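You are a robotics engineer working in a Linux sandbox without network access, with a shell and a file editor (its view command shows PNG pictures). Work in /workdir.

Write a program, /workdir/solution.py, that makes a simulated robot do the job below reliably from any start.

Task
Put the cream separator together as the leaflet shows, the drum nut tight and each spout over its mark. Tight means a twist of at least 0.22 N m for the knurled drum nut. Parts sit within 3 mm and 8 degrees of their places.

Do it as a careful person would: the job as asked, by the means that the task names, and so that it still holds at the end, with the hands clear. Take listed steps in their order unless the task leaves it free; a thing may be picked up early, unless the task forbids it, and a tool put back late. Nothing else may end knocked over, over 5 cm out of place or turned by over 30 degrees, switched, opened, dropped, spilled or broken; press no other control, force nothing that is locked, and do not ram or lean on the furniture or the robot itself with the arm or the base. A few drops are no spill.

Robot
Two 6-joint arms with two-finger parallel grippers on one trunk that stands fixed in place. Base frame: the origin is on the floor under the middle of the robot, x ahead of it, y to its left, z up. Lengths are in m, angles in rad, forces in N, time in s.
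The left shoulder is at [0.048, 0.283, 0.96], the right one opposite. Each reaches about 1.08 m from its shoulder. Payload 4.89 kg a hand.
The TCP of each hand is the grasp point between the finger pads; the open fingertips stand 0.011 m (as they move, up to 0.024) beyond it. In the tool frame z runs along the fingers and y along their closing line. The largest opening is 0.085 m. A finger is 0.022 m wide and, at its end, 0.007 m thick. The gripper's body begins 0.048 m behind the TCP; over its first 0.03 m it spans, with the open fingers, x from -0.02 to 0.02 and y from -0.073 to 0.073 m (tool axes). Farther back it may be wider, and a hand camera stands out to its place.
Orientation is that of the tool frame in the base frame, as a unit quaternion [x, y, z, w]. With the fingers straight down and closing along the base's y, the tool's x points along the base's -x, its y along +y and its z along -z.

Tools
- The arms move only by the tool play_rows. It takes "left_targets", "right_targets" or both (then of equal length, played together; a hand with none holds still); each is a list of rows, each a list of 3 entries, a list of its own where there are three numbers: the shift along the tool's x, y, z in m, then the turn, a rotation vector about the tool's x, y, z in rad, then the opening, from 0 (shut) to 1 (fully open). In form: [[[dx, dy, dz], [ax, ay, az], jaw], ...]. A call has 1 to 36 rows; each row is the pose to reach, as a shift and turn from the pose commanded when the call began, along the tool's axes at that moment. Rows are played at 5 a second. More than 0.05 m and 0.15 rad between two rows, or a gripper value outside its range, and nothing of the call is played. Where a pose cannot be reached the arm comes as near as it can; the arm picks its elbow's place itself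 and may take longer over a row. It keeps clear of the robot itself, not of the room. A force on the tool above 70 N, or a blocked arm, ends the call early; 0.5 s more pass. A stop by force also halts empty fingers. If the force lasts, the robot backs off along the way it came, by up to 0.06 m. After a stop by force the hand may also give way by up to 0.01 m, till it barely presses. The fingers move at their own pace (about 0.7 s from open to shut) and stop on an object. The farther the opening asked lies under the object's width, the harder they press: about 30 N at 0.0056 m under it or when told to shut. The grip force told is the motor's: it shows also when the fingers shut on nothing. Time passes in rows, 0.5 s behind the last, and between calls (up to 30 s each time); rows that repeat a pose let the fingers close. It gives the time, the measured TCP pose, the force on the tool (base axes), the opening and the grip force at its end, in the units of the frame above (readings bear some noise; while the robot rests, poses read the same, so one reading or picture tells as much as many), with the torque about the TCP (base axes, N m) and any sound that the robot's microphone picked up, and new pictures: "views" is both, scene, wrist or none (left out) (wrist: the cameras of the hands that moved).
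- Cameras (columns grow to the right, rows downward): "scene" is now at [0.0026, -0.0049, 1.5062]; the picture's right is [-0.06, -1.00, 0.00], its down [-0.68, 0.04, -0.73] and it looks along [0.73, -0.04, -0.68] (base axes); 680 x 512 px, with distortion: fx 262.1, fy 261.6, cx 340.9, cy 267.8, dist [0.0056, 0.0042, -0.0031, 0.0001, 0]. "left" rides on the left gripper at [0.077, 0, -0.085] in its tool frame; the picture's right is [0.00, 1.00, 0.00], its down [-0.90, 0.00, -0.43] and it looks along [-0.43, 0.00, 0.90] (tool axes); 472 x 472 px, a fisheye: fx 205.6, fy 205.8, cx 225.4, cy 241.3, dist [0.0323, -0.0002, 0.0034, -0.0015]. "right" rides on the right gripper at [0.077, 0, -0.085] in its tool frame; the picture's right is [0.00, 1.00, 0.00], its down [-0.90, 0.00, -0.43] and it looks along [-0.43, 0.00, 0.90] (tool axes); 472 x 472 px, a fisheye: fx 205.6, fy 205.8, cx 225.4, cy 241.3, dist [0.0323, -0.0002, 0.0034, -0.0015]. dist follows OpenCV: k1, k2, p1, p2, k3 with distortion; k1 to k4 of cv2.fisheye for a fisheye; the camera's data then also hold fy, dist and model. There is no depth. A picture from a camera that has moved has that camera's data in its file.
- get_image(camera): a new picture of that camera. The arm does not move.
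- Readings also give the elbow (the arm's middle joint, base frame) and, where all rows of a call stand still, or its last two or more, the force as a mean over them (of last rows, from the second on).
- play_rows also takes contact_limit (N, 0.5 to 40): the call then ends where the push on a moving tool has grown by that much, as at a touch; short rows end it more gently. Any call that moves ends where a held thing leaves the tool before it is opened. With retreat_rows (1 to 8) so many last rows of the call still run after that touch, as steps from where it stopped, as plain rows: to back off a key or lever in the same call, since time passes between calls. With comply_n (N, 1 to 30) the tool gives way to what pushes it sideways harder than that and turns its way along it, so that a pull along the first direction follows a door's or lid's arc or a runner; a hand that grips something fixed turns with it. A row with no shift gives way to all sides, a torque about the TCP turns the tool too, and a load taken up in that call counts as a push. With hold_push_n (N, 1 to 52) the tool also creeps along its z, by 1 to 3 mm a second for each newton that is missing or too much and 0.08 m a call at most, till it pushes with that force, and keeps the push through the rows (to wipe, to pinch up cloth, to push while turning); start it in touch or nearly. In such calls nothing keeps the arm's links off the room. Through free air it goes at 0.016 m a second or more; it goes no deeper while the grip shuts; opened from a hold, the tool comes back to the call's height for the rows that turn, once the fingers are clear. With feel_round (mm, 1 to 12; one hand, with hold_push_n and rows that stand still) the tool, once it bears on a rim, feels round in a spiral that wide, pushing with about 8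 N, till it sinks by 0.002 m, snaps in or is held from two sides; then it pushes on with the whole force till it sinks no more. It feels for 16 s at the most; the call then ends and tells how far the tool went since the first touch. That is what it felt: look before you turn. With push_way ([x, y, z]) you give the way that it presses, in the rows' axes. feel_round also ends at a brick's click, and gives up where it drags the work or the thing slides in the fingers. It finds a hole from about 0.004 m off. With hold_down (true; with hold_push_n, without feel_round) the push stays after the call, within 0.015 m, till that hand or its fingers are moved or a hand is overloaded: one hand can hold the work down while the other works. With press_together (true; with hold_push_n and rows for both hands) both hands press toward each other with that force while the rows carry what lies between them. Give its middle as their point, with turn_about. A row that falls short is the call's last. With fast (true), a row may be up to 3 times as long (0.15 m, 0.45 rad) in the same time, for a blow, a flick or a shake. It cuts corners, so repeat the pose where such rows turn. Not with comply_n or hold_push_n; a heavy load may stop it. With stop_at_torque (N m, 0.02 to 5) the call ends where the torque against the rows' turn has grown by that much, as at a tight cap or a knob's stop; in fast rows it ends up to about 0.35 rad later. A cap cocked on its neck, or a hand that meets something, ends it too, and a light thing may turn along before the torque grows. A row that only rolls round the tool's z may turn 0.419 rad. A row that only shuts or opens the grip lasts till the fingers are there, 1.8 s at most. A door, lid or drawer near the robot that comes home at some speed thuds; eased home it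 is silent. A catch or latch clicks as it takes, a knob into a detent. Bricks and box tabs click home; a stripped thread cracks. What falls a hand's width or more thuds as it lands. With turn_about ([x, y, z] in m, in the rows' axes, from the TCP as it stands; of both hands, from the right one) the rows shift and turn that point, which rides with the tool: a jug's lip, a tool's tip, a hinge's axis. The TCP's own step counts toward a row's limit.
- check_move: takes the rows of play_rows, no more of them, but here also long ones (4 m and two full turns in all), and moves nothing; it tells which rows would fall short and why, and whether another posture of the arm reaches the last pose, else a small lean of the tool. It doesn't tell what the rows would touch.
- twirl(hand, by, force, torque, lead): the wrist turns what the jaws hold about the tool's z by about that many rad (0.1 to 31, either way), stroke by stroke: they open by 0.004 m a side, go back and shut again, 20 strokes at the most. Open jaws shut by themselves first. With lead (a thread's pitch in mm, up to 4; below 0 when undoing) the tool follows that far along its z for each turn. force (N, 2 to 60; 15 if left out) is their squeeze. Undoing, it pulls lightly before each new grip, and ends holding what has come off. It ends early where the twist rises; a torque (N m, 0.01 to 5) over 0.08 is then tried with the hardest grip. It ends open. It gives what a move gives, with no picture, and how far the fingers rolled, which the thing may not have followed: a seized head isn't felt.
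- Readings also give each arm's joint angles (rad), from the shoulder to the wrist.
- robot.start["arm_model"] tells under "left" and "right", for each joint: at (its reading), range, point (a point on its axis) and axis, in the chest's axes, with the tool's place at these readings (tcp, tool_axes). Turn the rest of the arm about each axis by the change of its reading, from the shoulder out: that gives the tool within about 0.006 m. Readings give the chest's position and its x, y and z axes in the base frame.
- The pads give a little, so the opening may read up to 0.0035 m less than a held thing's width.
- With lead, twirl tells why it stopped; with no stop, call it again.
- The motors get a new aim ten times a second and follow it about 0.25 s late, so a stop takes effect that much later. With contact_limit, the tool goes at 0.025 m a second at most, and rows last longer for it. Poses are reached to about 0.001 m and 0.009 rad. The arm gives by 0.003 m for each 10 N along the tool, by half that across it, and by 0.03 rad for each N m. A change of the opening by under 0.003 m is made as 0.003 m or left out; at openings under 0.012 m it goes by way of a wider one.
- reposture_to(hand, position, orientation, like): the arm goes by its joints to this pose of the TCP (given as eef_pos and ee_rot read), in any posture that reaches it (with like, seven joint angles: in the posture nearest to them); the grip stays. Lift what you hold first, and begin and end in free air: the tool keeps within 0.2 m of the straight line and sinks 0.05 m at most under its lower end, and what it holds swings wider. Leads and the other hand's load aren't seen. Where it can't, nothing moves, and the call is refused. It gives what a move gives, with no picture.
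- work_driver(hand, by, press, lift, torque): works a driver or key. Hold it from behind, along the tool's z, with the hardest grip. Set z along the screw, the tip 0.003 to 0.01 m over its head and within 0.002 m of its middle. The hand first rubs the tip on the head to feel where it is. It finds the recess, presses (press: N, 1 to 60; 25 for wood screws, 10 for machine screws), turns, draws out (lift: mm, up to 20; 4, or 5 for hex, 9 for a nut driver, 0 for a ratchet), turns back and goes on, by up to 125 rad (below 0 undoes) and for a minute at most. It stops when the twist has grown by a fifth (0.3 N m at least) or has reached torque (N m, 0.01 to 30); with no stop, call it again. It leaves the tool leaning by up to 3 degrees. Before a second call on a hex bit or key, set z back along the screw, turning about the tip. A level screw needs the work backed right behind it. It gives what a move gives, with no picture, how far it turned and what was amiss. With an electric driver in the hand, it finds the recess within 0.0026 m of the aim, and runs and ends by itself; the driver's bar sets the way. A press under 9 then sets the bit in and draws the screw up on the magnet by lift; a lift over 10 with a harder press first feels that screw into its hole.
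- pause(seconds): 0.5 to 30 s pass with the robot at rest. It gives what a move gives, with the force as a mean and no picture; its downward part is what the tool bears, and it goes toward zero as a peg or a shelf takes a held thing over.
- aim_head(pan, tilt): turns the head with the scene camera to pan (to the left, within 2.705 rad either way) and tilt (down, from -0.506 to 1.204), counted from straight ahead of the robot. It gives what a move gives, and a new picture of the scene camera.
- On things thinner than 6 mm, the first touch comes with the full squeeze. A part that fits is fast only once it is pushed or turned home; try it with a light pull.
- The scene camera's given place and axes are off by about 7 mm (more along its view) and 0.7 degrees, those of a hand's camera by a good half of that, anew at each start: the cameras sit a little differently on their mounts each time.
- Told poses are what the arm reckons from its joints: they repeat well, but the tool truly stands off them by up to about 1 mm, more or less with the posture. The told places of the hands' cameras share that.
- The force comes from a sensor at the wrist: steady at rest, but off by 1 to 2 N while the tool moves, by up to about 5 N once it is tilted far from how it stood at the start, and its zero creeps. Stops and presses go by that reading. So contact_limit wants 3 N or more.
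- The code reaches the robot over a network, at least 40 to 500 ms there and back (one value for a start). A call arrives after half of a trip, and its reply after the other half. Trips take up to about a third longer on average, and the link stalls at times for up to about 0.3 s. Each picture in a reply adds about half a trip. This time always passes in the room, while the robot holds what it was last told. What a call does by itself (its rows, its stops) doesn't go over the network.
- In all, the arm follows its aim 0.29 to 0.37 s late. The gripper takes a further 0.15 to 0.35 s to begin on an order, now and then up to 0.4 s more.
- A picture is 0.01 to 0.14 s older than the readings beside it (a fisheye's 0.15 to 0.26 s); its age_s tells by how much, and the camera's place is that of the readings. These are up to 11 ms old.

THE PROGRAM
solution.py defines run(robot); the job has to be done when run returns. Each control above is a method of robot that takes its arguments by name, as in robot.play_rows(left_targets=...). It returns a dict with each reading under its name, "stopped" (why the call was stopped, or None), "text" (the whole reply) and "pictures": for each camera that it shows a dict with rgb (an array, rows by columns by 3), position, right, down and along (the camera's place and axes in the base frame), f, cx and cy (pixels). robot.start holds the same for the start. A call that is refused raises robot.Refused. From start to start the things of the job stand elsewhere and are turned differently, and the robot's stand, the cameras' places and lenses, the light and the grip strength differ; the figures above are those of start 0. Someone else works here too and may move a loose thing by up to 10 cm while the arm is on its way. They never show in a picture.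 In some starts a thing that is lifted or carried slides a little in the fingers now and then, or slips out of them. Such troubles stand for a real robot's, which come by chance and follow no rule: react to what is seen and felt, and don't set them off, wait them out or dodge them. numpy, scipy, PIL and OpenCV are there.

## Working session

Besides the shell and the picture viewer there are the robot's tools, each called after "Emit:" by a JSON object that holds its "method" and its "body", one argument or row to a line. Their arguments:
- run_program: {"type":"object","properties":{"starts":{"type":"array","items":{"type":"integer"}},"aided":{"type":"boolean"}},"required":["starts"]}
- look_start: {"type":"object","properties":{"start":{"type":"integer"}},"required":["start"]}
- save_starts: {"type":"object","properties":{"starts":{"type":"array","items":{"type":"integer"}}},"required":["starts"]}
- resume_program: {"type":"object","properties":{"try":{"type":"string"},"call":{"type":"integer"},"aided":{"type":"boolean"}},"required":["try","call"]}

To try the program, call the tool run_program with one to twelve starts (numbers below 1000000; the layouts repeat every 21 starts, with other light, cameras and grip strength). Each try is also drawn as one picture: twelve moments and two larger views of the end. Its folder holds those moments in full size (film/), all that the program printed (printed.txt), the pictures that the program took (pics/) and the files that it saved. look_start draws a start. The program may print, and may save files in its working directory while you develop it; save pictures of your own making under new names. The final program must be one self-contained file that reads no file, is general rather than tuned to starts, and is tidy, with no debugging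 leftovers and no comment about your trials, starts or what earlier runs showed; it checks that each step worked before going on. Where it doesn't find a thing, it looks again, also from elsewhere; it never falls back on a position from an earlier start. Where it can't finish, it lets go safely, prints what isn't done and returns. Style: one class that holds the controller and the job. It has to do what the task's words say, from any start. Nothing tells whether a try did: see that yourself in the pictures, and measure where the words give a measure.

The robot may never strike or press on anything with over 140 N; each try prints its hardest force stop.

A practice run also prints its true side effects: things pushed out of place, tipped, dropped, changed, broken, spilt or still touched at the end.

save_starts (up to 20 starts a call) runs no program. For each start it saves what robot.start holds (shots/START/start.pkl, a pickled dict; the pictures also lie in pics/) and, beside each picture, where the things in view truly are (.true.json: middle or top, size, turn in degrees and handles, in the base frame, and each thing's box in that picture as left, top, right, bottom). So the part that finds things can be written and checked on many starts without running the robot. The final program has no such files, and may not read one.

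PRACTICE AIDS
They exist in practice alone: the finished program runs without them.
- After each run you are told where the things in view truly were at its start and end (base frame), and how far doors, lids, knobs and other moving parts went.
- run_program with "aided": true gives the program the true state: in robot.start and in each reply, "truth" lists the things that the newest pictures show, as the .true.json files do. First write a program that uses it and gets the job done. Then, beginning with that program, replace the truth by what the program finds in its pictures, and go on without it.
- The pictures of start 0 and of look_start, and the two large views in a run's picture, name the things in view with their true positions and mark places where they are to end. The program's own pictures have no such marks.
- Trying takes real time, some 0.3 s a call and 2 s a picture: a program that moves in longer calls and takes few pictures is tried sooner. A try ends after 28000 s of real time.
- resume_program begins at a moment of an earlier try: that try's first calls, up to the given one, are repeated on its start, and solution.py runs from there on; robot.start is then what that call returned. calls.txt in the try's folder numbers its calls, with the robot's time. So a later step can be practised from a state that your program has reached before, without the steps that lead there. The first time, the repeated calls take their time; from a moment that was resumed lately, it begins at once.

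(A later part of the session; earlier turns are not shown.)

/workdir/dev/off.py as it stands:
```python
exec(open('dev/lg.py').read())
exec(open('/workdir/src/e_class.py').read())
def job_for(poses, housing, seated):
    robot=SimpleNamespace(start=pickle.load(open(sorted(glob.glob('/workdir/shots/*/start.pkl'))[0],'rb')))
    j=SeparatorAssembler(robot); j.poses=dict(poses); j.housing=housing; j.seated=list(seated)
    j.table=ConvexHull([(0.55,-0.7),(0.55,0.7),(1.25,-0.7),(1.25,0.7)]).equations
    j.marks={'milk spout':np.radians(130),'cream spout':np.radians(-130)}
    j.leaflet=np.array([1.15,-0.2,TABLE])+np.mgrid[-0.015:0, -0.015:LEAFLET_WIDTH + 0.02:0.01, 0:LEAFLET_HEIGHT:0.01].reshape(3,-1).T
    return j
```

```bash
cd /workdir && cat src/a_head.py src/b_colours.py src/b_job.py; cat dev/resume.py; cat dev/mkresume.py
```

```text
"""Puts the cream separator together in the order of its leaflet.

Every part is a solid of revolution (the spouts also have a channel). Its outline serves
to find it in the pictures, to measure how it sits in the fingers and to plan paths.
Poses are 4 x 4 matrices in the base frame; a part's origin is the middle of its foot.
"""
from collections import namedtuple
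from contextlib import suppress
from itertools import product
from types import SimpleNamespace

import cv2
import numpy as np
from scipy.optimize import least_squares
from scipy.spatial import ConvexHull, cKDTree
from scipy.spatial.transform import Rotation

MM = 0.001
TABLE = 0.74
UP = np.array([0.0, 0.0, 1.0])
HANDS = ("left", "right")
SIDE = {"left": 1, "right": -1}

# The arm: base axis, shoulder height, links, sideways offset, wrist offset, wrist to TCP.
BASE_X, BASE_Y, SHOULDER = 0.06, 0.42, 0.96
UPPER_ARM, FOREARM, ARM_OFFSET, WRIST_OFFSET, TOOL_LENGTH = 0.425, 0.392, 0.134, 0.1, 0.242
FULL_OPENING, SPARE_OPENING, CARRYING_GAP, PUSH = 0.085, 0.014, 0.022, 0.07
CAMERA_PLACE, CAMERA_PITCH = (0.077, 0.0, -0.085), 0.4428

# Outlines as (radius, height) in mm, from the top's middle outward, down and back under.
SPOUT_RIM = [(53.3, 12.7), (53.3, 28.8), (55.8, 29), (57, 22), (62.2, 22), (62.1, 0), (58.7, 0),
             (57.6, 7.3), (54, 9.3)]
OUTLINES = {
    "housing": [(0, 95.3), (4.3, 95.3), (6.2, 91.4), (5.8, 76.3), (10.1, 76.3), (10, 71),
                (53.3, 71), (53.2, 107.1), (55.3, 106.7), (56.9, 100.2), (62, 100), (62, 59),
                (76, 8), (75.7, 0), (0, 0)],
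    "drum bottom": [(0, 78), (5, 78), (5.9, 76), (5.9, 64.5), (8.7, 64.2), (10, 58), (10, 6.2),
                    (42.7, 6.2), (43.7, 12.7), (46.1, 13), (45.3, 0), (6.5, 0), (6.5, 20), (0, 20)],
    "disc stack": [(10.3, 48.2), (14, 47.1), (13.9, 35.3), (32.9, 14.1), (32.8, 0), (10.8, 0)],
    "parting cone": [(10.3, 36.2), (17.3, 35.3), (17.3, 23.5), (37.1, 1.4), (34.5, 0),
                     (13.7, 23.4), (10.4, 23.4)],
    "drum hood": [(10.3, 60.1), (21.1, 59.3), (21.1, 41.7), (42, 17.9), (41.8, 0), (39, 0),
                  (38.5, 15), (17.5, 39.5), (10.5, 39.5)],
    "drum nut": [(6, 14), (18, 13), (17.8, 0), (6.2, 0)],
    "milk spout": [(25.3, 25.8)] + SPOUT_RIM + [(25.7, 23.3)],
    "cream spout": [(22.5, 25.8)] + SPOUT_RIM + [(23, 23.1)],
    "float chamber": [(0, 17.3), (25.7, 17.3), (26.6, 31), (29.1, 31.1), (28.8, 17.2),
                      (53.3, 17.3), (53.2, 41), (55.6, 40.9), (57, 34), (62, 34), (62, 0),
                      (58.3, 0), (57.5, 7), (53.3, 7), (53.3, 14), (0, 14)],
    "milk float": [(0, 22.6), (6.9, 22.4), (6.8, 10.7), (24.5, 8.5), (24.5, 1.6), (23, 0), (0, 0)],
    "supply tank": [(0, 14.3), (7.4, 14.3), (7.5, 40), (9.7, 40), (9.9, 14.3), (59.6, 14.3),
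                    (75, 40), (80.7, 82), (85.4, 82), (81, 43), (74, 26), (62, 13), (62, 0),
                    (58.5, 0), (57.5, 7), (53.3, 7), (53.3, 11), (0, 11)],
    "tank tap": [(0, 90), (11, 90), (12.9, 88), (12.9, 74), (5.7, 72), (5.6, 2), (4.4, 0), (0, 0)],
    "tap holder": [(6.7, 32), (11, 32), (11, 9), (26, 6), (26, 0), (0, 0), (0, 4), (6.7, 4)],
}
# A spout's channel runs along the part's x: (distance, top, bottom) at its ends, half width.
CHANNEL, CHANNEL_HALF_WIDTH = ((61, 20, 7), (133, 14.5, 1)), 11
LABEL_RADIUS, LABEL_HALF_ANGLE = 0.063, np.radians(17)
LEAFLET_WIDTH, LEAFLET_HEIGHT = 0.42, 0.31

# Colour against the table's, as log ratios (lightness, red-green, yellow-blue): mean, spread.
COLOURS = {
    "housing": ((-0.5, 1.0, 0.55), (0.7, 0.35, 0.3)),
    "drum bottom": ((0.1, 0.19, 0.11), (0.4, 0.055, 0.055)),
    "disc stack": ((-0.55, 0.33, 0.85), (0.5, 0.12, 0.22)),
    "parting cone": ((-0.35, -0.37, -0.65), (0.4, 0.13, 0.17)),
    "drum hood": ((-0.1, 0.18, 0.1), (0.4, 0.07, 0.07)),
    "drum nut": ((-0.85, 0.18, 0.1), (0.5, 0.08, 0.07)),
    "milk spout": ((0.3, 0.19, 0.11), (0.22, 0.055, 0.055)),
    "cream spout": ((0.0, 0.3, 1.0), (0.4, 0.11, 0.3)),
    "float chamber": ((-0.2, 0.13, 0.04), (0.35, 0.045, 0.045)),
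    "milk float": ((-0.1, 0.72, 1.0), (0.35, 0.15, 0.27)),
    "supply tank": ((0.0, 0.17, 0.08), (0.4, 0.055, 0.055)),
    "tank tap": ((-0.35, -0.34, 0.18), (0.5, 0.15, 0.1)),
    "tap holder": ((0.37, 0.19, 0.11), (0.22, 0.06, 0.06)),
}

# The leaflet's steps: each part with the height in mm of its foot when it is seated.
STEPS = {
    "drum bottom": 76, "disc stack": 82, "parting cone": 97, "drum hood": 82, "drum nut": 142,
    "milk spout": 100, "cream spout": 122, "float chamber": 144, "milk float": 161,
    "supply tank": 178, "tank tap": 192,
}
# The nut: the twist to give it (N m), its thread's pitch and its foot's height on the stud (mm),
# and the pull (N) that it has to bear once its thread has taken.
NUT_TWIST, NUT_PITCH, NUT_START, NUT_PULL = 0.33, 1.7, 152.5, 1.5

# A way to hold a part, in mm and degrees: the width, the height of the grip point, the least and
# the greatest lean against the part's axis, the greatest lean with which it can be seated, the
# height of the surface under the fingertips, the distance from the axis, whether it closes along
# that radius and how far the fingertips reach past the grip point.
Hold = namedtuple("Hold", "width height leans seating floor offset radial depth",
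                  defaults=(-1, -99, 0, False, 6))
SKIRT_HOLD = Hold(4, 1, (128, 180), offset=60, radial=True)
SPOUT_HOLDS = [Hold(22, 12, (0, 24), 24, 2, 79), Hold(22, 10, (32, 180), offset=105),
               Hold(42.5, 24.5, (0, 40), offset=40.7, radial=True, depth=14)]
HOLDS = {
    "drum bottom": [Hold(20, 46, (0, 128), 32)],
    "disc stack": [Hold(28, 42.5, (0, 104), 40, 32), Hold(66, 7, (48, 180))],
    "parting cone": [Hold(33, 31, (0, 104), 40, 21.5), Hold(70, 2, (48, 180))],
    "drum hood": [Hold(42, 50, (0, 112), 40, 40), Hold(3, 7, (128, 180), offset=40.4, radial=True)],
    "drum nut": [Hold(36, 9, (0, 48), 0, 1.5), Hold(36, 7, (56, 120)), Hold(36, 1, (128, 180))],
    "milk spout": SPOUT_HOLDS,
    "cream spout": SPOUT_HOLDS,
    "float chamber": [Hold(58, 25.5, (0, 48), 24, 18.5), SKIRT_HOLD],
    "milk float": [Hold(14, 18, (0, 104), 32, 11), Hold(49, 5, (40, 180))],
    "supply tank": [Hold(19.5, 26, (0, 24), 24, 16), SKIRT_HOLD],
    "tank tap": [Hold(26, 80, (0, 120), 72), Hold(11.3, 55, (48, 120), 72),
                 Hold(26, 83, (48, 132), depth=3),
                 *(Hold(11.3, height, (48, 132), depth=3) for height in (15, 35, 60))],
}

# Evidence from which a find is clear, likely or at least worth a try.
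CLEAR, LIKELY, FAINT = 0.34, 0.27, 0.17
SPARE_ATTEMPTS = 24
# Tries at a seat, in mm: the sideways offset, and how far above the seat the part may be let go.
SEAT_TRIES = [(0, 0, 4.5), (0, 0, 4.5), (1.2, 0, 4.5), (-1.2, 0, 4.5), (0, 1.2, 4.5),
              (0, -1.2, 4.5), (0, 0, 10)]
# How far a part may have shifted (m) and turned (rad) between the pads, along the tool's axes.
SLIDE_SPREAD = np.array([0.003, 0.0007, 0.003, 0.007, 0.05, 0.007])


STATE, LOST = {'poses': {'housing': [[1.0, 1.2132886115181029e-11, 0.0, 0.799908376730679], [-1.2132886115181029e-11, 1.0, 0.0, 0.00025408920985351986], [0.0, 0.0, 1.0, 0.74], [0.0, 0.0, 0.0, 1.0]], 'supply tank': [[1.0, -6.754463928521125e-12, 0.0, 0.9686099226406517], [6.754463928521125e-12, 1.0, 0.0, -0.4278042609788351], [0.0, 0.0, 1.0, 0.74], [0.0, 0.0, 0.0, 1.0]], 'tap holder': [[1.0, -7.31501474980205e-12, 0.0, 0.6954553004690072], [7.31501474980205e-12, 1.0, 0.0, -0.38877741361029516], [0.0, 0.0, 1.0, 0.74], [0.0, 0.0, 0.0, 1.0]], 'tank tap': [[1.0, 2.284856590213727e-12, 0.0, 0.7986659639889557], [-2.284856590213727e-12, 1.0, 0.0, -0.42245645431997564], [0.0, 0.0, 1.0, 0.74], [0.0, 0.0, 0.0, 1.0]], 'drum bottom': [[-0.34202014331426744, -0.9396926207900582, 0.0, 0.7998297706050933], [0.9396926207900582, -0.34202014331426744, 0.0, 8.525794268695828e-05], [0.0, 0.0, 1.0, 0.816], [0.0, 0.0, 0.0, 1.0]], 'disc stack': [[0.8660254037783719, 0.5000000000105078, 0.0, 0.7998297706050933], [-0.5000000000105078, 0.8660254037783719, 0.0, 8.525794268695828e-05], [0.0, 0.0, 1.0, 0.822], [0.0, 0.0, 0.0, 1.0]], 'parting cone': [[0.7660444431111789, 0.6427876096958339, 0.0, 0.7998297706050933], [-0.6427876096958339, 0.7660444431111789, 0.0, 8.525794268695828e-05], [0.0, 0.0, 0.9999999999999999, 0.837], [0.0, 0.0, 0.0, 1.0]], 'drum hood':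 [[-0.5000000000105077, 0.8660254037783719, 0.0, 0.7998297706050933], [-0.8660254037783719, -0.5000000000105077, 0.0, 8.525794268695828e-05], [0.0, 0.0, 0.9999999999999999, 0.822], [0.0, 0.0, 0.0, 1.0]], 'drum nut': [[0.9396926207817586, 0.34202014333706976, 0.0, 0.7998297706050933], [-0.34202014333706976, 0.9396926207817586, 0.0, 8.525794268695828e-05], [0.0, 0.0, 0.9999999999999999, 0.882], [0.0, 0.0, 0.0, 1.0]], 'milk spout': [[-0.6360782202684019, -0.7716245833954374, 0.0, 0.799908376730679], [0.7716245833954374, -0.6360782202684019, 0.0, 0.00025408920985351986], [0.0, 0.0, 1.0, 0.84], [0.0, 0.0, 0.0, 1.0]], 'cream spout': [[-0.6494480483394094, 0.7604059655921515, 0.0, 0.7998297706050933], [-0.7604059655921515, -0.6494480483394094, 0.0, 8.525794268695828e-05], [0.0, 0.0, 1.0, 0.862], [0.0, 0.0, 0.0, 1.0]], 'float chamber': [[0.34202014331426794, 0.939692620790058, 0.0, 0.799908376730679], [-0.939692620790058, 0.34202014331426794, 0.0, 0.00025408920985351986], [0.0, 0.0, 1.0, 0.884], [0.0, 0.0, 0.0, 1.0]]}, 'seated': ['drum bottom', 'disc stack', 'parting cone', 'drum hood', 'drum nut', 'milk spout', 'cream spout', 'float chamber'], 'housing': {'left': [[1.0, 1.2132886115181029e-11, 0.0, 0.7998297706050933], [-1.2132886115181029e-11, 1.0, 0.0, 8.525794268695828e-05], [0.0, 0.0, 1.0, 0.74], [0.0, 0.0, 0.0, 1.0]], 'right': [[1.0, 1.2132886115181029e-11, 0.0, 0.799908376730679], [-1.2132886115181029e-11, 1.0, 0.0, 0.00025408920985351986], [0.0, 0.0, 1.0, 0.74], [0.0, 0.0, 0.0, 1.0]]}, 'hand': 'left', 'mount': {'left': [[0.0014112642717789355, -0.9050695230529936, -0.425261292353045, 0.08043505775569335], [0.9999969572191603, 0.002137738820231403, -0.001231107289193439, -0.0013867648186182253], [0.00202333526046225, -0.42525826095840075, 0.9050697860392096, -0.08016068451043792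], [0.0, 0.0, 0.0, 1.0]], 'right': [[-0.00018824908193721353, -0.9034808330971816, -0.42862845074528855, 0.07880409320286393], [0.9999987140624642, 0.0005125626708977556, -0.001519589723093138, 0.002461406239288196], [0.0015926191325228757, -0.428628185617245, 0.9034795747878132, -0.0934318782493694], [0.0, 0.0, 0.0, 1.0]]}, 'table_colour': {'left': [141.14796447753906, 171.28468322753906, 176.42161560058594], 'right': [124.44280242919922, 155.98695373535156, 157.5467071533203]}, 'marks': {'milk spout': 2.260201381332657, 'cream spout': 4.005530633326987}, 'table': [[-1.0, 0.0, 0.566], [-0.0, 1.0, -0.63], [-0.0, -1.0, -0.594], [1.0, 0.0, -1.242]], 'leaflet': [1.0299999999999998, -0.27999999999999997, 0.74]}, 'milk float'


def resumed(s):
    for k in ('poses', 'housing', 'mount', 'table_colour'):
        setattr(s, k, {a: np.array(b, np.float32 if k == 'table_colour' else float) for a, b in STATE[k].items()})
    s.seated, s.marks, s.table, s.hand = STATE['seated'], STATE['marks'], np.array(STATE['table']), STATE['hand']
    s.leaflet = np.array(STATE['leaflet']) + np.mgrid[-0.015:0, -0.015:LEAFLET_WIDTH + 0.02:0.01, 0:LEAFLET_HEIGHT:0.01].reshape(3, -1).T
    s.aim, s.opening = s.tool(), min(s.width(), FULL_OPENING)
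    s.why = 'resumed'; s.take_stock(LOST)
    for _ in range(8):
        if LOST in s.seated: return
        name = s.next_part()
        try:
            if name not in s.poses: s.find_again(name)
            s.attempt(name); s.inspect()
        except StepFailed:
            s.take_stock(name)


Debug.assemble = resumed
"""usage: mkresume.py RUN CALL NAME  -> dev/resume.py, an extra for build.sh"""
exec(open('dev/lg.py').read())
import re,base64
run,call,name=sys.argv[1],int(sys.argv[2]),sys.argv[3]
L=load(run); tr=open(f'runs/{run}/trace.txt').read(); past=[e for e in L if e['n']<=call]; nxt=next(e for e in L if e['n']>call)
lo,hi,l0,l1=[np.array(x.split(),float)/1000 for x in re.search(r'table \[(.*?)\] \[(.*?)\] leaflet \[(.*?)\] \[(.*?)\]',tr).groups()]
S=dict(poses={k:v.tolist() for k,v in past[-1]['poses'].items() if k!=name},seated=past[-1]['seated'],housing={k:v.tolist() for k,v in nxt['housing'].items()},hand=past[-1]['hand'],
 mount={e['hand']:e['mount'].tolist() for e in past},table_colour={e['hand']:e['table'].tolist() for e in past},marks={k:float(np.radians(v)) for k,v in eval(re.findall(r"cal right .*(\{.*\})",tr)[0]).items()},
 table=ConvexHull([lo,hi,(lo[0],hi[1]),(hi[0],lo[1])]).equations.tolist(),leaflet=[float(l0[0]+0.015),float(l0[1]+0.015),TABLE])
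open('dev/resume.py','w').write(f'''

STATE, LOST = {S!r}, {name!r}


def resumed(s):
    for k in ('poses', 'housing', 'mount', 'table_colour'):
        setattr(s, k, {{a: np.array(b, np.float32 if k == 'table_colour' else float) for a, b in STATE[k].items()}})
    s.seated, s.marks, s.table, s.hand = STATE['seated'], STATE['marks'], np.array(STATE['table']), STATE['hand']
    s.leaflet = np.array(STATE['leaflet']) + np.mgrid[-0.015:0, -0.015:LEAFLET_WIDTH + 0.02:0.01, 0:LEAFLET_HEIGHT:0.01].reshape(3, -1).T
    s.aim, s.opening = s.tool(), min(s.width(), FULL_OPENING)
    s.why = 'resumed'; s.take_stock(LOST)
    for _ in range(8):
        if LOST in s.seated: return
        name = s.next_part()
        try:
            if name not in s.poses: s.find_again(name)
            s.attempt(name); s.inspect()
        except StepFailed:
            s.take_stock(name)


Debug.assemble = resumed
''')
```

Emit:
{"method": "resume_program", "body": {
  "try": "023_start17",
  "call": 452,
  "aided": true
}}

```text
start 17: the program ran to its end; ended at 2912 s after 612 calls; force stops 0; side effects: none; picture: runs/030_start17/film.png
truly, at the start (base frame, m): drum bottom middle [0.642, 0.057, 0.779], turned 75.0 degrees; disc stack middle [0.647, 0.267, 0.764], turned -33.0 degrees; parting cone middle [0.652, 0.387, 0.758], turned 18.0 degrees; drum hood middle [0.809, 0.174, 0.77], turned 140.0 degrees; milk spout middle [0.713, -0.234, 0.754], turned -97.0 degrees; cream spout middle [1.064, 0.293, 0.754], turned 161.0 degrees; float chamber middle [0.919, -0.119, 0.76], turned 167.0 degrees; milk float middle [0.746, 0.404, 0.752], turned -109.0 degrees; supply tank middle [0.969, -0.427, 0.781], turned -115.0 degrees; tank tap middle [0.799, -0.423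, 0.785], turned 71.0 degrees; knurled drum nut middle [0.919, 0.417, 0.747], turned -98.0 degrees; tap holder middle [0.695, -0.39, 0.756], turned -90.0 degrees
truly, at the end (base frame, m): milk spout middle [0.777, 0.028, 0.854], turned -140.0 degrees; cream spout middle [0.776, -0.027, 0.876], turned -40.0 degrees; float chamber middle [0.8, 0.001, 0.904], turned 95.0 degrees; milk float middle [0.795, 0.005, 0.914], turned 106.0 degrees; supply tank middle [0.969, -0.427, 0.781], turned -115.0 degrees; tank tap middle [0.799, -0.423, 0.785], turned 71.0 degrees; tap holder middle [0.695, -0.39, 0.756], turned -90.0 degrees
seated 8 calls 612 time 2911.7 real 1668
```

```bash
cd /workdir && cat dev/debug.py; cat dev/tap2.py; cat dev/tap3.py
```

```text
# ---- development wrapper ----
import pickle, re, time, traceback
np.set_printoptions(precision=1, suppress=True, linewidth=220)
INSPECT_ALL = False
TRACE = open('trace.txt', 'w')


def true_pose(t):
    """Only for upright things."""
    c = np.array(t['centre'][:2])
    if 'spout' in t['name']:
        a = np.radians(t['yaw']); c = c + 0.036 * np.array([-np.sin(a), np.cos(a)])
    return pose_of([*c, t['foot_top_z'][0]], np.radians(t['yaw'] - 90))


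class Spy:
    def __init__(s, robot):
        s._r = robot; s.start = robot.start; s.Refused = robot.Refused; s.n = 0; s.truth = {}; s.last = None; s.t = 0
    def __getattr__(s, k):
        f = getattr(s._r, k)
        def call(**kw):
            rep = f(**kw); s.n += 1; s.last = rep; s.t = rep.get('time', s.t)
            if rep.get('pictures'):
                s.truth = {t['name'].replace('knurled ', ''): t for t in rep.get('truth') or []}
            lines = [l[:200] for l in rep['text'].split('\n') if not l.startswith(('left', 'right', 'chest', 'head', 'time', 'stops so')) and 'as much as was asked' not in l]
            if lines and k not in ('get_image', 'aim_head') and (rep.get('stopped') or k == 'twirl' or 'sound' in rep['text'].lower() or 'heard' in rep['text'].lower() or 'short' in rep['text']):
                print(f'   #{s.n} {k} ', lines, file=TRACE, flush=True)
            return rep
        return call


class Debug(SeparatorAssembler):
    def __init__(s, robot):
        super().__init__(Spy(robot)); s.log = []; s.view = None; s.inspected = []
    def say(s, *a):
        print(f'#{s.robot.n} t={s.robot.t:.0f}', *a, file=TRACE, flush=True)
    def look(s):
        v = s.view = super().look(); hand = s.hand
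        s.log.append(dict(n=s.robot.n, hand=hand, pic={k: x for k, x in s.robot.last['pictures'][hand].items() if k != 'rgb'}, tool=v.tool, mount=s.mount[hand], width=s.width(),
                          table=s.table_colour[hand], truth=s.robot.last.get('truth'), poses=dict(s.poses), load=dict(name=s.load.name, pose=s.load.pose, score=s.load.score, width=s.load.grip.width) if s.load else None, housing=dict(s.housing),
                          seated=list(s.seated), why='<'.join(f.name for f in traceback.extract_stack()[-2:-7:-1])))
        return v
    def tr(s, name):
        t = s.robot.truth.get(name)
        if not t: return ''
        return f"true {(true_pose(t)[:3, 3] - s.poses['housing'][:3, 3]) * 1000} tilt {t['tilt']} yaw {t['yaw'] - 90}"
    def rel(s, pose):
        return f"{(pose[:3, 3] - s.poses['housing'][:3, 3]) * 1000} tilt {np.degrees(tilt_of(pose)):.1f} yaw {np.degrees(yaw_of(pose)):.0f}"
    def overview(s):
        super().overview(); sp = table_spots(); sp = sp[inset(s.table, sp) > 0]; s.say('table', sp.min(0)[:2] * 1000, sp.max(0)[:2] * 1000, 'leaflet', s.leaflet.min(0)[:2] * 1000, s.leaflet.max(0)[:2] * 1000)
    def calibrate(s):
        super().calibrate(); hand = s.hand
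        s.say('cal', hand, change_between(CAMERA_MOUNT, s.mount[hand]) * 1000, s.housing[hand][:3, 3] * 1000, {k: float(round(np.degrees(v), 1)) for k, v in s.marks.items()})
    def find_parts(s, views, names):
        t = time.time(); super().find_parts(views, names)
        s.say('found', f'{time.time() - t:.1f}s', 'missing', [n for n in names if n not in s.poses])
    def find_again(s, name, near=None):
        s.say('FIND AGAIN', name, near); super().find_again(name, near)
        s.say('FOUND', name, s.rel(s.poses[name]), s.tr(name))
    def finish_step(s, seat):
        name = s.load.name
        try:
            super().finish_step(seat)
        finally:
            v, m, p = s.view, s.models[name], seat; f = fit_freely([v], m, p)
            s.say('  check', name, f'edge {edge_evidence(v, m, p)[0]:.2f} share {edge_evidence(v, m, p)[1]:.2f} fit {edge_evidence(v, m, f)[0]:.2f}', change_between(p, f) * 1000, s.tr(name))
    def sits(s, views, name, seat):
        r = super().sits(views, name, seat); m = s.models[name]
        if len(views) > 1 or not r:
            f = fit_freely(views, m, seat)
            s.say('  sits', name, r, 'edge', np.array([edge_evidence(v, m, f) for v in views]).T.ravel() * 100, change_between(seat, f) * 1000, s.tr(name))
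        return r
    def look_round(s, place):
        s.round = super().look_round(place); return s.round
    def inspect(s):
        n = len(s.seated); super().inspect()
        if n > 5:
            out = []
            for name in s.marks:
                if name in s.seated:
                    p, sc = best_pose(s.round, ring_and_channel(s.models[name])[1], spun(s.poses[name], all_round(0.75)))
                    out += [name, f'{sc:.2f} {np.degrees(wrap(yaw_of(p) - s.marks[name])):.1f}', s.tr(name)[-12:]]
            s.say('INSPECT', n, len(s.seated), *out)
    def weight(s):
        w = super().weight(); s.say('  weight', w, s.rel(s.tool())); return w
    def note_seated(s, name, seat):
        super().note_seated(name, seat); s.say('SEATED', name, s.tr(name))
        if INSPECT_ALL and len(s.seated) < 11 and name not in s.inspected:
            s.inspected.append(name); s.inspect()
    def find_near(s, name, place):
        t = time.time(); pose, score = super().find_near(name, place)
        s.say('  locate', name, f'{score:.2f}', s.rel(pose), s.tr(name), f'{time.time() - t:.1f}s'); return pose, score
    def twirl(s, **k):
        r = super().twirl(**k); s.say('  twirl', k, r, s.rel(s.tool()), 'T', np.array(s.reading[s.hand + '_wrist_torque']) * 1000); return r
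    def sight(s, view, name):
        try:
            return super().sight(view, name)
        finally:
            m, p = s.models[name], s.poses[name]
            s.say('  sight', name, f'ev {evidence(view, m, p):.2f} edge {edge_evidence(view, m, p)[0]:.2f}', s.rel(p), s.tr(name))
    def measure_load(s):
        before = s.load.pose; super().measure_load(); v, m = s.view, s.load.model
        s.log[-1]['after'] = s.load.pose
        s.say('  load', s.load.name, f'{s.load.score:.2f} {edge_evidence(v, m, v.tool @ before)[0]:.2f} {edge_evidence(v, m, v.tool @ s.load.pose)[0]:.2f}',
              'kept' if before is s.load.pose else f'SLID {change_between(before, s.load.pose) * 1000}', 'at', s.rel(s.tool() @ s.load.pose), s.tr(s.load.name))
    def plan(s, name):
        t = time.time(); p = super().plan(name)
        if p is None: s.say('NOPLAN', name, s.rel(s.poses[name])); return None
        s.say('PLAN', name, p.hand, f'value {p.value:.2f} detour {p.detour} w {p.width * 1000:.0f} lean {180 - np.degrees(tilt_of(p.tool)):.0f} world {180 - np.degrees(tilt_of(s.poses[name] @ p.tool)):.0f}', 'radial' * p.radial, 'handicap' * (p.handicap > 0), s.rel(s.poses[name]), f'{time.time() - t:.1f}s')
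        return p
    def move(s, goal, *a, **k):
        r = super().move(goal, *a, **k)
        if 'contact_limit' in k:
            s.say('  guarded', bool(r), 'off goal', (s.tool()[:3, 3] - goal[:3, 3]) * 1000, 'F', np.array(s.reading[s.hand + '_contact_force']))
        return r
    def play(s, tools, **k):
        if k.get('contact_limit') == 8 and traceback.extract_stack()[-2].name == 'travel': s.say('TIGHT PATH')
        tools, load = list(tools), s.load
        try:
            return super().play(tools, **k)
        except StepFailed:
            if load and not s.load:
                m = re.search(r'row (\d+)', s.reading['text']); row = min(int(m[1]), len(tools)) if m else 0
                s.say('DROP', load.name, f'{row}/{len(tools)}', s.rel(s.tool() @ load.pose), traceback.extract_stack()[-3].name)
            raise
    def set_opening(s, o):
        super().set_opening(o)
        s.say('  jaw', f'{o * 1000:.0f} -> {s.width() * 1000:.1f}', 'grip', s.reading[s.hand + '_grasp_force'], 'F', np.array(s.reading[s.hand + '_contact_force']))
    def push_aside(s, name):
        s.say('PUSH', name); super().push_aside(name)
    def recover(s):
        s.say('RECOVER', s.why); super().recover()
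    def set_down(s):
        name = s.load.name; super().set_down(); s.say('SET DOWN', name, s.rel(s.poses[name]))


def run(robot):
    job = Debug(robot); t = time.time()
    def init(self, text):
        Exception.__init__(self, text); job.why = text; job.say('FAILED', text)
    StepFailed.__init__ = init
    try:
        job.run()
    except Exception:
        print(traceback.format_exc()[-500:]); job.say(traceback.format_exc())
    finally:
        print('seated', len(job.seated), 'calls', job.robot.n, 'time', job.robot.t, 'real', round(time.time() - t))
        pickle.dump(job.log, open('log.pkl', 'wb'))
exec(open('dev/off.py').read())
P,Hs,S,p=pickle.load(open('dev/tap1.pkl','rb'))
j=job_for(P,Hs,S); name='tank tap'; m=j.models[name]; j.poses[name]=p=levelled(m,p)
things=j.obstacles(name); print(j.plan(name))
for hold in [Hold(11.3,h,(48,120),72) for h in (15,25,35,45,55,60)]+[Hold(26,81,(48,120),72)]:
    HOLDS[name]=[hold]; best=[]
    for g in grips_on(m):
        tools=spun(p,g.spins)@g.tool; ok=(np.abs(tools[:,2,1])<0.6)&(tools[:,2,2]<-0.25)
        for t in tools[ok]:
            ways=np.array([t,backed(t,0.3*g.approach),backed(t,0.6*g.approach),shifted(t,0.01*UP),shifted(t,0.025*UP)])
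            b=hand_balls(g.opening); gaps=things.query(transform(ways,b[:,:3]))[0]-b[:,3]
            best.append((gaps.min()*1000,np.unravel_index(gaps.argmin(),gaps.shape),180-np.degrees(tilt_of(g.tool)),np.degrees(np.arcsin(t[2,1])),g.rank,g.seats,g.approach))
    best.sort(key=lambda e:-e[0]); print(hold[:2],[(round(e[0],1),tuple(map(int,e[1])),round(e[2]),round(e[3]),e[4],e[5]) for e in best[:3]])
print(np.degrees(m.rests))
"""Share of random resting poses of the tap in the tank for which a grip is found."""
exec(open('dev/off.py').read())
P,Hs,S,p=pickle.load(open('dev/tap1.pkl','rb')); name='tank tap'
j=job_for(P,Hs,S); m=j.models[name]; tank=P['supply tank']; rng=np.random.default_rng(1)
if not os.path.exists('dev/tap3.pkl'):
    sec=np.zeros((600,500),np.uint8); cv2.fillPoly(sec,[np.round(np.array(OUTLINES['supply tank'])*4).astype(np.int32)],1)
    sdf=(cv2.distanceTransform(1-sec,cv2.DIST_L2,5)-cv2.distanceTransform(sec,cv2.DIST_L2,5))/4000
    from scipy.optimize import minimize
    from scipy.ndimage import map_coordinates
    def pose(x): return pose_of(x[:3]*MM,x[3]/40,x[4]/40)@pose_of(-0.06*UP)
    def gap(x):
        q=transform(pose(x),m.cloud); return map_coordinates(sdf,[q[:,2]*4000,np.hypot(q[:,0],q[:,1])*4000],order=1,mode='nearest')*1000
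    out=[]
    while len(out)<40:
        x=np.r_[rng.uniform(-50,50,2),rng.uniform(30,65),rng.uniform(0,6.28)*40,rng.uniform(0.8,2.3)*40]
        if gap(x).min()<0: continue
        step=2.0
        for it in range(rng.choice((150,400,1200))):
            y=x+rng.normal(size=5)*rng.choice((0.3,1.0))*(0.4,0.4,1,0.4,1)
            if y[2]<x[2] and gap(y).min()>0: x=y
        q=pose(x); g=gap(x); h=m.cloud[:,2]
        if g[h>0.06].min()<0.6 and g[h<0.05].min()<0.6: out.append(q)
    pickle.dump(out,open('dev/tap3.pkl','wb'))
out=pickle.load(open('dev/tap3.pkl','rb')); print(sorted(round(np.degrees(tilt_of(q))) for q in out))
def cover(label,holds):
    HOLDS[name]=holds; j.grips[name]=grips_on(m); things=j.obstacles(name); seating=j.seating_merits(name,things); res=[]; t=time.time()
    for q in out:
        c=j.choices(name,levelled(m,tank@q),seating,things); res.append(f'{c[0].width*1000:.0f}' if c else '-')
    print(label,len(j.grips[name]),'grips',sum(r!='-' for r in res),'of',len(res),' '.join(res),'%.1fs'%((time.time()-t)/len(out)),flush=True)
if __name__=='__main__':
    base=list(HOLDS[name]); cover('now',base)
    cover('+82',base+[Hold(26,83,(48,132),depth=3)])
    cover('+stem',base+[Hold(11.3,h,(48,132),depth=3) for h in (15,35,60)])
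    cover('all',base+[Hold(26,83,(48,132),depth=3)]+[Hold(11.3,h,(48,132),depth=3) for h in (15,35,60)])
    SPARE_OPENING=0.008
    cover('narrow now',base)
    cover('narrow all',base+[Hold(26,83,(48,132),depth=3)]+[Hold(11.3,h,(48,132),depth=3) for h in (15,35,60)])
```

```bash
cd /workdir && grep -v "jaw\|guarded" runs/030_start17/trace.txt | cut -c1-230 | head -70
```

```text
#0 t=0 RECOVER resumed
#2 t=1225 FIND AGAIN milk float [0.8 0.  1. ]
#14 t=1251   locate milk float 0.67 [  1.2   0.3 183.1] tilt 141.6 yaw -66 true [ -4.9   3.7 143. ] tilt 141 yaw 17.0 30.5s
#14 t=1251 FOUND milk float [  1.2   0.3 183.1] tilt 141.6 yaw -27 true [ -4.9   3.7 143. ] tilt 141 yaw 17.0
#27 t=1291   sits float chamber True edge [69.7 71.1 66.2 67.2 90.1 92.4 90.3 84.7] [-0.4  0.3  0.4 -0.4  0.7  8.5] true [  0.1   0.7 144. ] tilt 0 yaw 5.0
#27 t=1291 INSPECT 8 8 milk spout 0.55 -0.0 0 yaw -230.0 cream spout 0.69 -0.0 0 yaw -130.0
#27 t=1291 PLAN milk float left value -5.12 detour 1 w 49 lean 104 world 38   [  1.2   0.3 183.1] tilt 141.6 yaw -27 1.5s
#31 t=1307 FAILED the milk float is not where it was
#31 t=1307   sight milk float ev 0.04 edge 0.60 [  1.2   0.3 183.1] tilt 141.6 yaw -27 true [ -4.9   3.7 143. ] tilt 141 yaw 17.0
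#31 t=1307 RECOVER the milk float is not where it was
#33 t=1312 FIND AGAIN milk float [0.8 0.  0.9]
#45 t=1338   locate milk float 0.43 [  1.2   0.3 183.2] tilt 141.7 yaw -55 true [ -4.9   3.7 143. ] tilt 141 yaw 17.0 30.5s
#45 t=1338 FOUND milk float [  1.2   0.3 183.2] tilt 141.7 yaw -27 true [ -4.9   3.7 143. ] tilt 141 yaw 17.0
#58 t=1379   sits float chamber True edge [71.1 71.7 65.8 68.8 90.  92.  89.4 84.5] [-0.6  0.3  0.4 -1.4  1.4 -0.1] true [  0.1   0.7 144. ] tilt 0 yaw 5.0
#58 t=1379 INSPECT 8 8 milk spout 0.56 -0.0 0 yaw -230.0 cream spout 0.69 -0.0 0 yaw -130.0
#58 t=1379 PLAN milk float left value -5.12 detour 1 w 49 lean 104 world 38   [  1.2   0.3 183.2] tilt 141.7 yaw -27 1.5s
#62 t=1395 FAILED the milk float is not where it was
#62 t=1395   sight milk float ev 0.05 edge 0.64 [  1.2   0.3 183.2] tilt 141.7 yaw -27 true [ -4.9   3.7 143. ] tilt 141 yaw 17.0
#62 t=1395 RECOVER the milk float is not where it was
#64 t=1400 FIND AGAIN milk float [0.8 0.  0.9]
#76 t=1426   locate milk float 0.27 [ -4.2   3.1 175.4] tilt 37.5 yaw -78 true [ -4.9   3.7 143. ] tilt 141 yaw 17.0 30.6s
#101 t=1489   locate milk float 0.21 [  1.3   0.7 183.4] tilt 141.4 yaw -7 true [ -4.9   3.7 143. ] tilt 141 yaw 17.0 31.3s
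#114 t=1530   locate milk float 0.19 [ -4.4   3.4 175.7] tilt 39.5 yaw -17 true [ -4.9   3.7 143. ] tilt 141 yaw 17.0 41.3s
#141 t=1601   locate milk float 0.19 [ -4.7   3.5 175.9] tilt 37.9 yaw -45 true [ -4.9   3.7 143. ] tilt 141 yaw 17.0 36.8s
#154 t=1643   locate milk float 0.05 [-59.2 -72.9 149.3] tilt 141.9 yaw 146 true [ -4.9   3.7 143. ] tilt 141 yaw 17.0 43.3s
#154 t=1643 FOUND milk float [ -4.2   3.1 175.4] tilt 37.5 yaw -27 true [ -4.9   3.7 143. ] tilt 141 yaw 17.0
#167 t=1684   sits float chamber True edge [70.5 70.9 66.6 68.  89.9 91.7 89.2 84.7] [-0.5  0.3  0.4 -0.8  0.6 11.7] true [  0.1   0.7 144. ] tilt 0 yaw 5.0
#167 t=1684 INSPECT 8 8 milk spout 0.54 -0.0 0 yaw -230.0 cream spout 0.69 -0.0 0 yaw -130.0
#167 t=1684 PLAN milk float right value 0.52 detour 0 w 14 lean 32 world 6   [ -4.2   3.1 175.4] tilt 37.5 yaw -27 1.0s
#171 t=1696   sight milk float ev 0.31 edge 0.58 [ -3.9   3.  175.4] tilt 37.5 yaw -27 true [ -4.9   3.7 143. ] tilt 141 yaw 17.0
#174 t=1700   sight milk float ev 0.30 edge 0.54 [ -3.9   3.2 175.4] tilt 37.5 yaw -27 true [ -4.9   3.7 143. ] tilt 141 yaw 17.0
#176 t=1705 FAILED the milk float is not between the fingers
#176 t=1705 RECOVER the milk float is not between the fingers
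#178 t=1710 FIND AGAIN milk float [0.8 0.  0.9]
#191 t=1743   locate milk float 0.31 [ -4.3   3.  175.6] tilt 38.0 yaw -52 true [ -4.9   3.7 143. ] tilt 141 yaw 17.0 37.2s
#216 t=1806   locate milk float 0.22 [  1.2   0.6 183.7] tilt 141.1 yaw -34 true [ -4.9   3.7 143. ] tilt 141 yaw 17.0 32.3s
#229 t=1848   locate milk float 0.20 [ -4.6   3.3 176.4] tilt 37.9 yaw -40 true [ -4.9   3.7 143. ] tilt 141 yaw 17.0 40.0s
#229 t=1848 FOUND milk float [ -4.3   3.  175.6] tilt 38.0 yaw -28 true [ -4.9   3.7 143. ] tilt 141 yaw 17.0
#242 t=1889   sits float chamber True edge [70.2 70.6 65.2 68.8 89.1 91.7 90.6 85. ] [-0.5  0.3  0.3 -0.4  0.3 -1.6] true [  0.1   0.7 144. ] tilt 0 yaw 5.0
#242 t=1889 INSPECT 8 8 milk spout 0.55 -0.0 0 yaw -230.0 cream spout 0.68 -0.0 0 yaw -130.0
#242 t=1889 PLAN milk float right value 0.46 detour 0 w 14 lean 32 world 6   [ -4.3   3.  175.6] tilt 38.0 yaw -28 1.0s
#245 t=1894   sight milk float ev 0.28 edge 0.37 [ -3.7   3.2 175.6] tilt 38.0 yaw -31 true [ -4.9   3.7 143. ] tilt 141 yaw 17.0
#248 t=1898   sight milk float ev 0.27 edge 0.41 [ -5.4   3.5 175.6] tilt 38.0 yaw -31 true [ -4.9   3.7 143. ] tilt 141 yaw 17.0
#250 t=1903 FAILED the milk float is not between the fingers
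#250 t=1903 RECOVER the milk float is not between the fingers
#252 t=1908 FIND AGAIN milk float [0.8 0.  0.9]
#265 t=1942   locate milk float 0.29 [ -4.4   3.  175.2] tilt 38.2 yaw -26 true [ -4.9   3.7 143. ] tilt 141 yaw 17.0 35.9s
#290 t=2005   locate milk float 0.21 [  1.4   0.7 183.5] tilt 141.1 yaw 2 true [ -4.9   3.7 143. ] tilt 141 yaw 17.0 33.4s
#303 t=2047   locate milk float 0.18 [ -4.7   3.1 176.3] tilt 38.3 yaw -59 true [ -4.9   3.7 143. ] tilt 141 yaw 17.0 44.3s
#303 t=2047 FOUND milk float [ -4.4   3.  175.2] tilt 38.2 yaw -27 true [ -4.9   3.7 143. ] tilt 141 yaw 17.0
#316 t=2089   sits float chamber True edge [71.  71.1 65.3 68.1 88.8 92.1 90.5 85.7] [-0.5  0.3  0.5 -0.2  0.7  9.8] true [  0.1   0.7 144. ] tilt 0 yaw 5.0
#316 t=2089 INSPECT 8 8 milk spout 0.50 -0.0 0 yaw -230.0 cream spout 0.68 -0.0 0 yaw -130.0
#316 t=2089 PLAN milk float right value -0.50 detour 0 w 14 lean 32 world 6   [ -4.4   3.  175.2] tilt 38.2 yaw -27 1.1s
#320 t=2101   sight milk float ev 0.30 edge 0.56 [ -4.    3.1 175.2] tilt 38.2 yaw -27 true [ -4.9   3.7 143. ] tilt 141 yaw 17.0
#324 t=2106   sight milk float ev 0.29 edge 0.54 [ -4.1   3.3 175.2] tilt 38.2 yaw -27 true [ -4.9   3.7 143. ] tilt 141 yaw 17.0
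#326 t=2111 FAILED the milk float is not between the fingers
#326 t=2111 RECOVER the milk float is not between the fingers
#328 t=2116 FIND AGAIN milk float [0.8 0.  0.9]
#341 t=2149   locate milk float 0.26 [ -4.3   2.9 175.7] tilt 37.7 yaw -49 true [ -4.9   3.7 143. ] tilt 141 yaw 17.0 40.2s
#367 t=2218   locate milk float 0.29 [  1.3   0.1 183.1] tilt 141.6 yaw 14 true [ -4.9   3.7 143. ] tilt 141 yaw 17.0 39.7s
#380 t=2260   locate milk float 0.21 [ -4.7   3.2 176.7] tilt 38.3 yaw -41 true [ -4.9   3.7 143. ] tilt 141 yaw 17.0 47.3s
#380 t=2260 FOUND milk float [  1.3   0.1 183.1] tilt 141.6 yaw -25 true [ -4.9   3.7 143. ] tilt 141 yaw 17.0
#393 t=2301   sits float chamber True edge [72.8 71.3 66.  68.6 89.1 92.4 89.6 85. ] [-0.5  0.3  0.4  0.3 -0.5 19.5] true [  0.1   0.7 144. ] tilt 0 yaw 5.0
#393 t=2301 INSPECT 8 8 milk spout 0.54 -0.0 0 yaw -230.0 cream spout 0.69 -0.0 0 yaw -130.0
#393 t=2301 PLAN milk float left value -5.10 detour 1 w 49 lean 104 world 38   [  1.3   0.1 183.1] tilt 141.6 yaw -25 1.5s
#397 t=2317 FAILED the milk float is not where it was
#397 t=2317   sight milk float ev 0.04 edge 0.58 [  1.3   0.1 183.1] tilt 141.6 yaw -25 true [ -4.9   3.7 143. ] tilt 141 yaw 17.0
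#397 t=2317 RECOVER the milk float is not where it was
#399 t=2322 FIND AGAIN milk float [0.8 0.  0.9]
#411 t=2349   locate milk float 0.27 [ -4.2   2.8 175.5] tilt 37.8 yaw 4 true [ -4.9   3.7 143. ] tilt 141 yaw 17.0 34.3s
```

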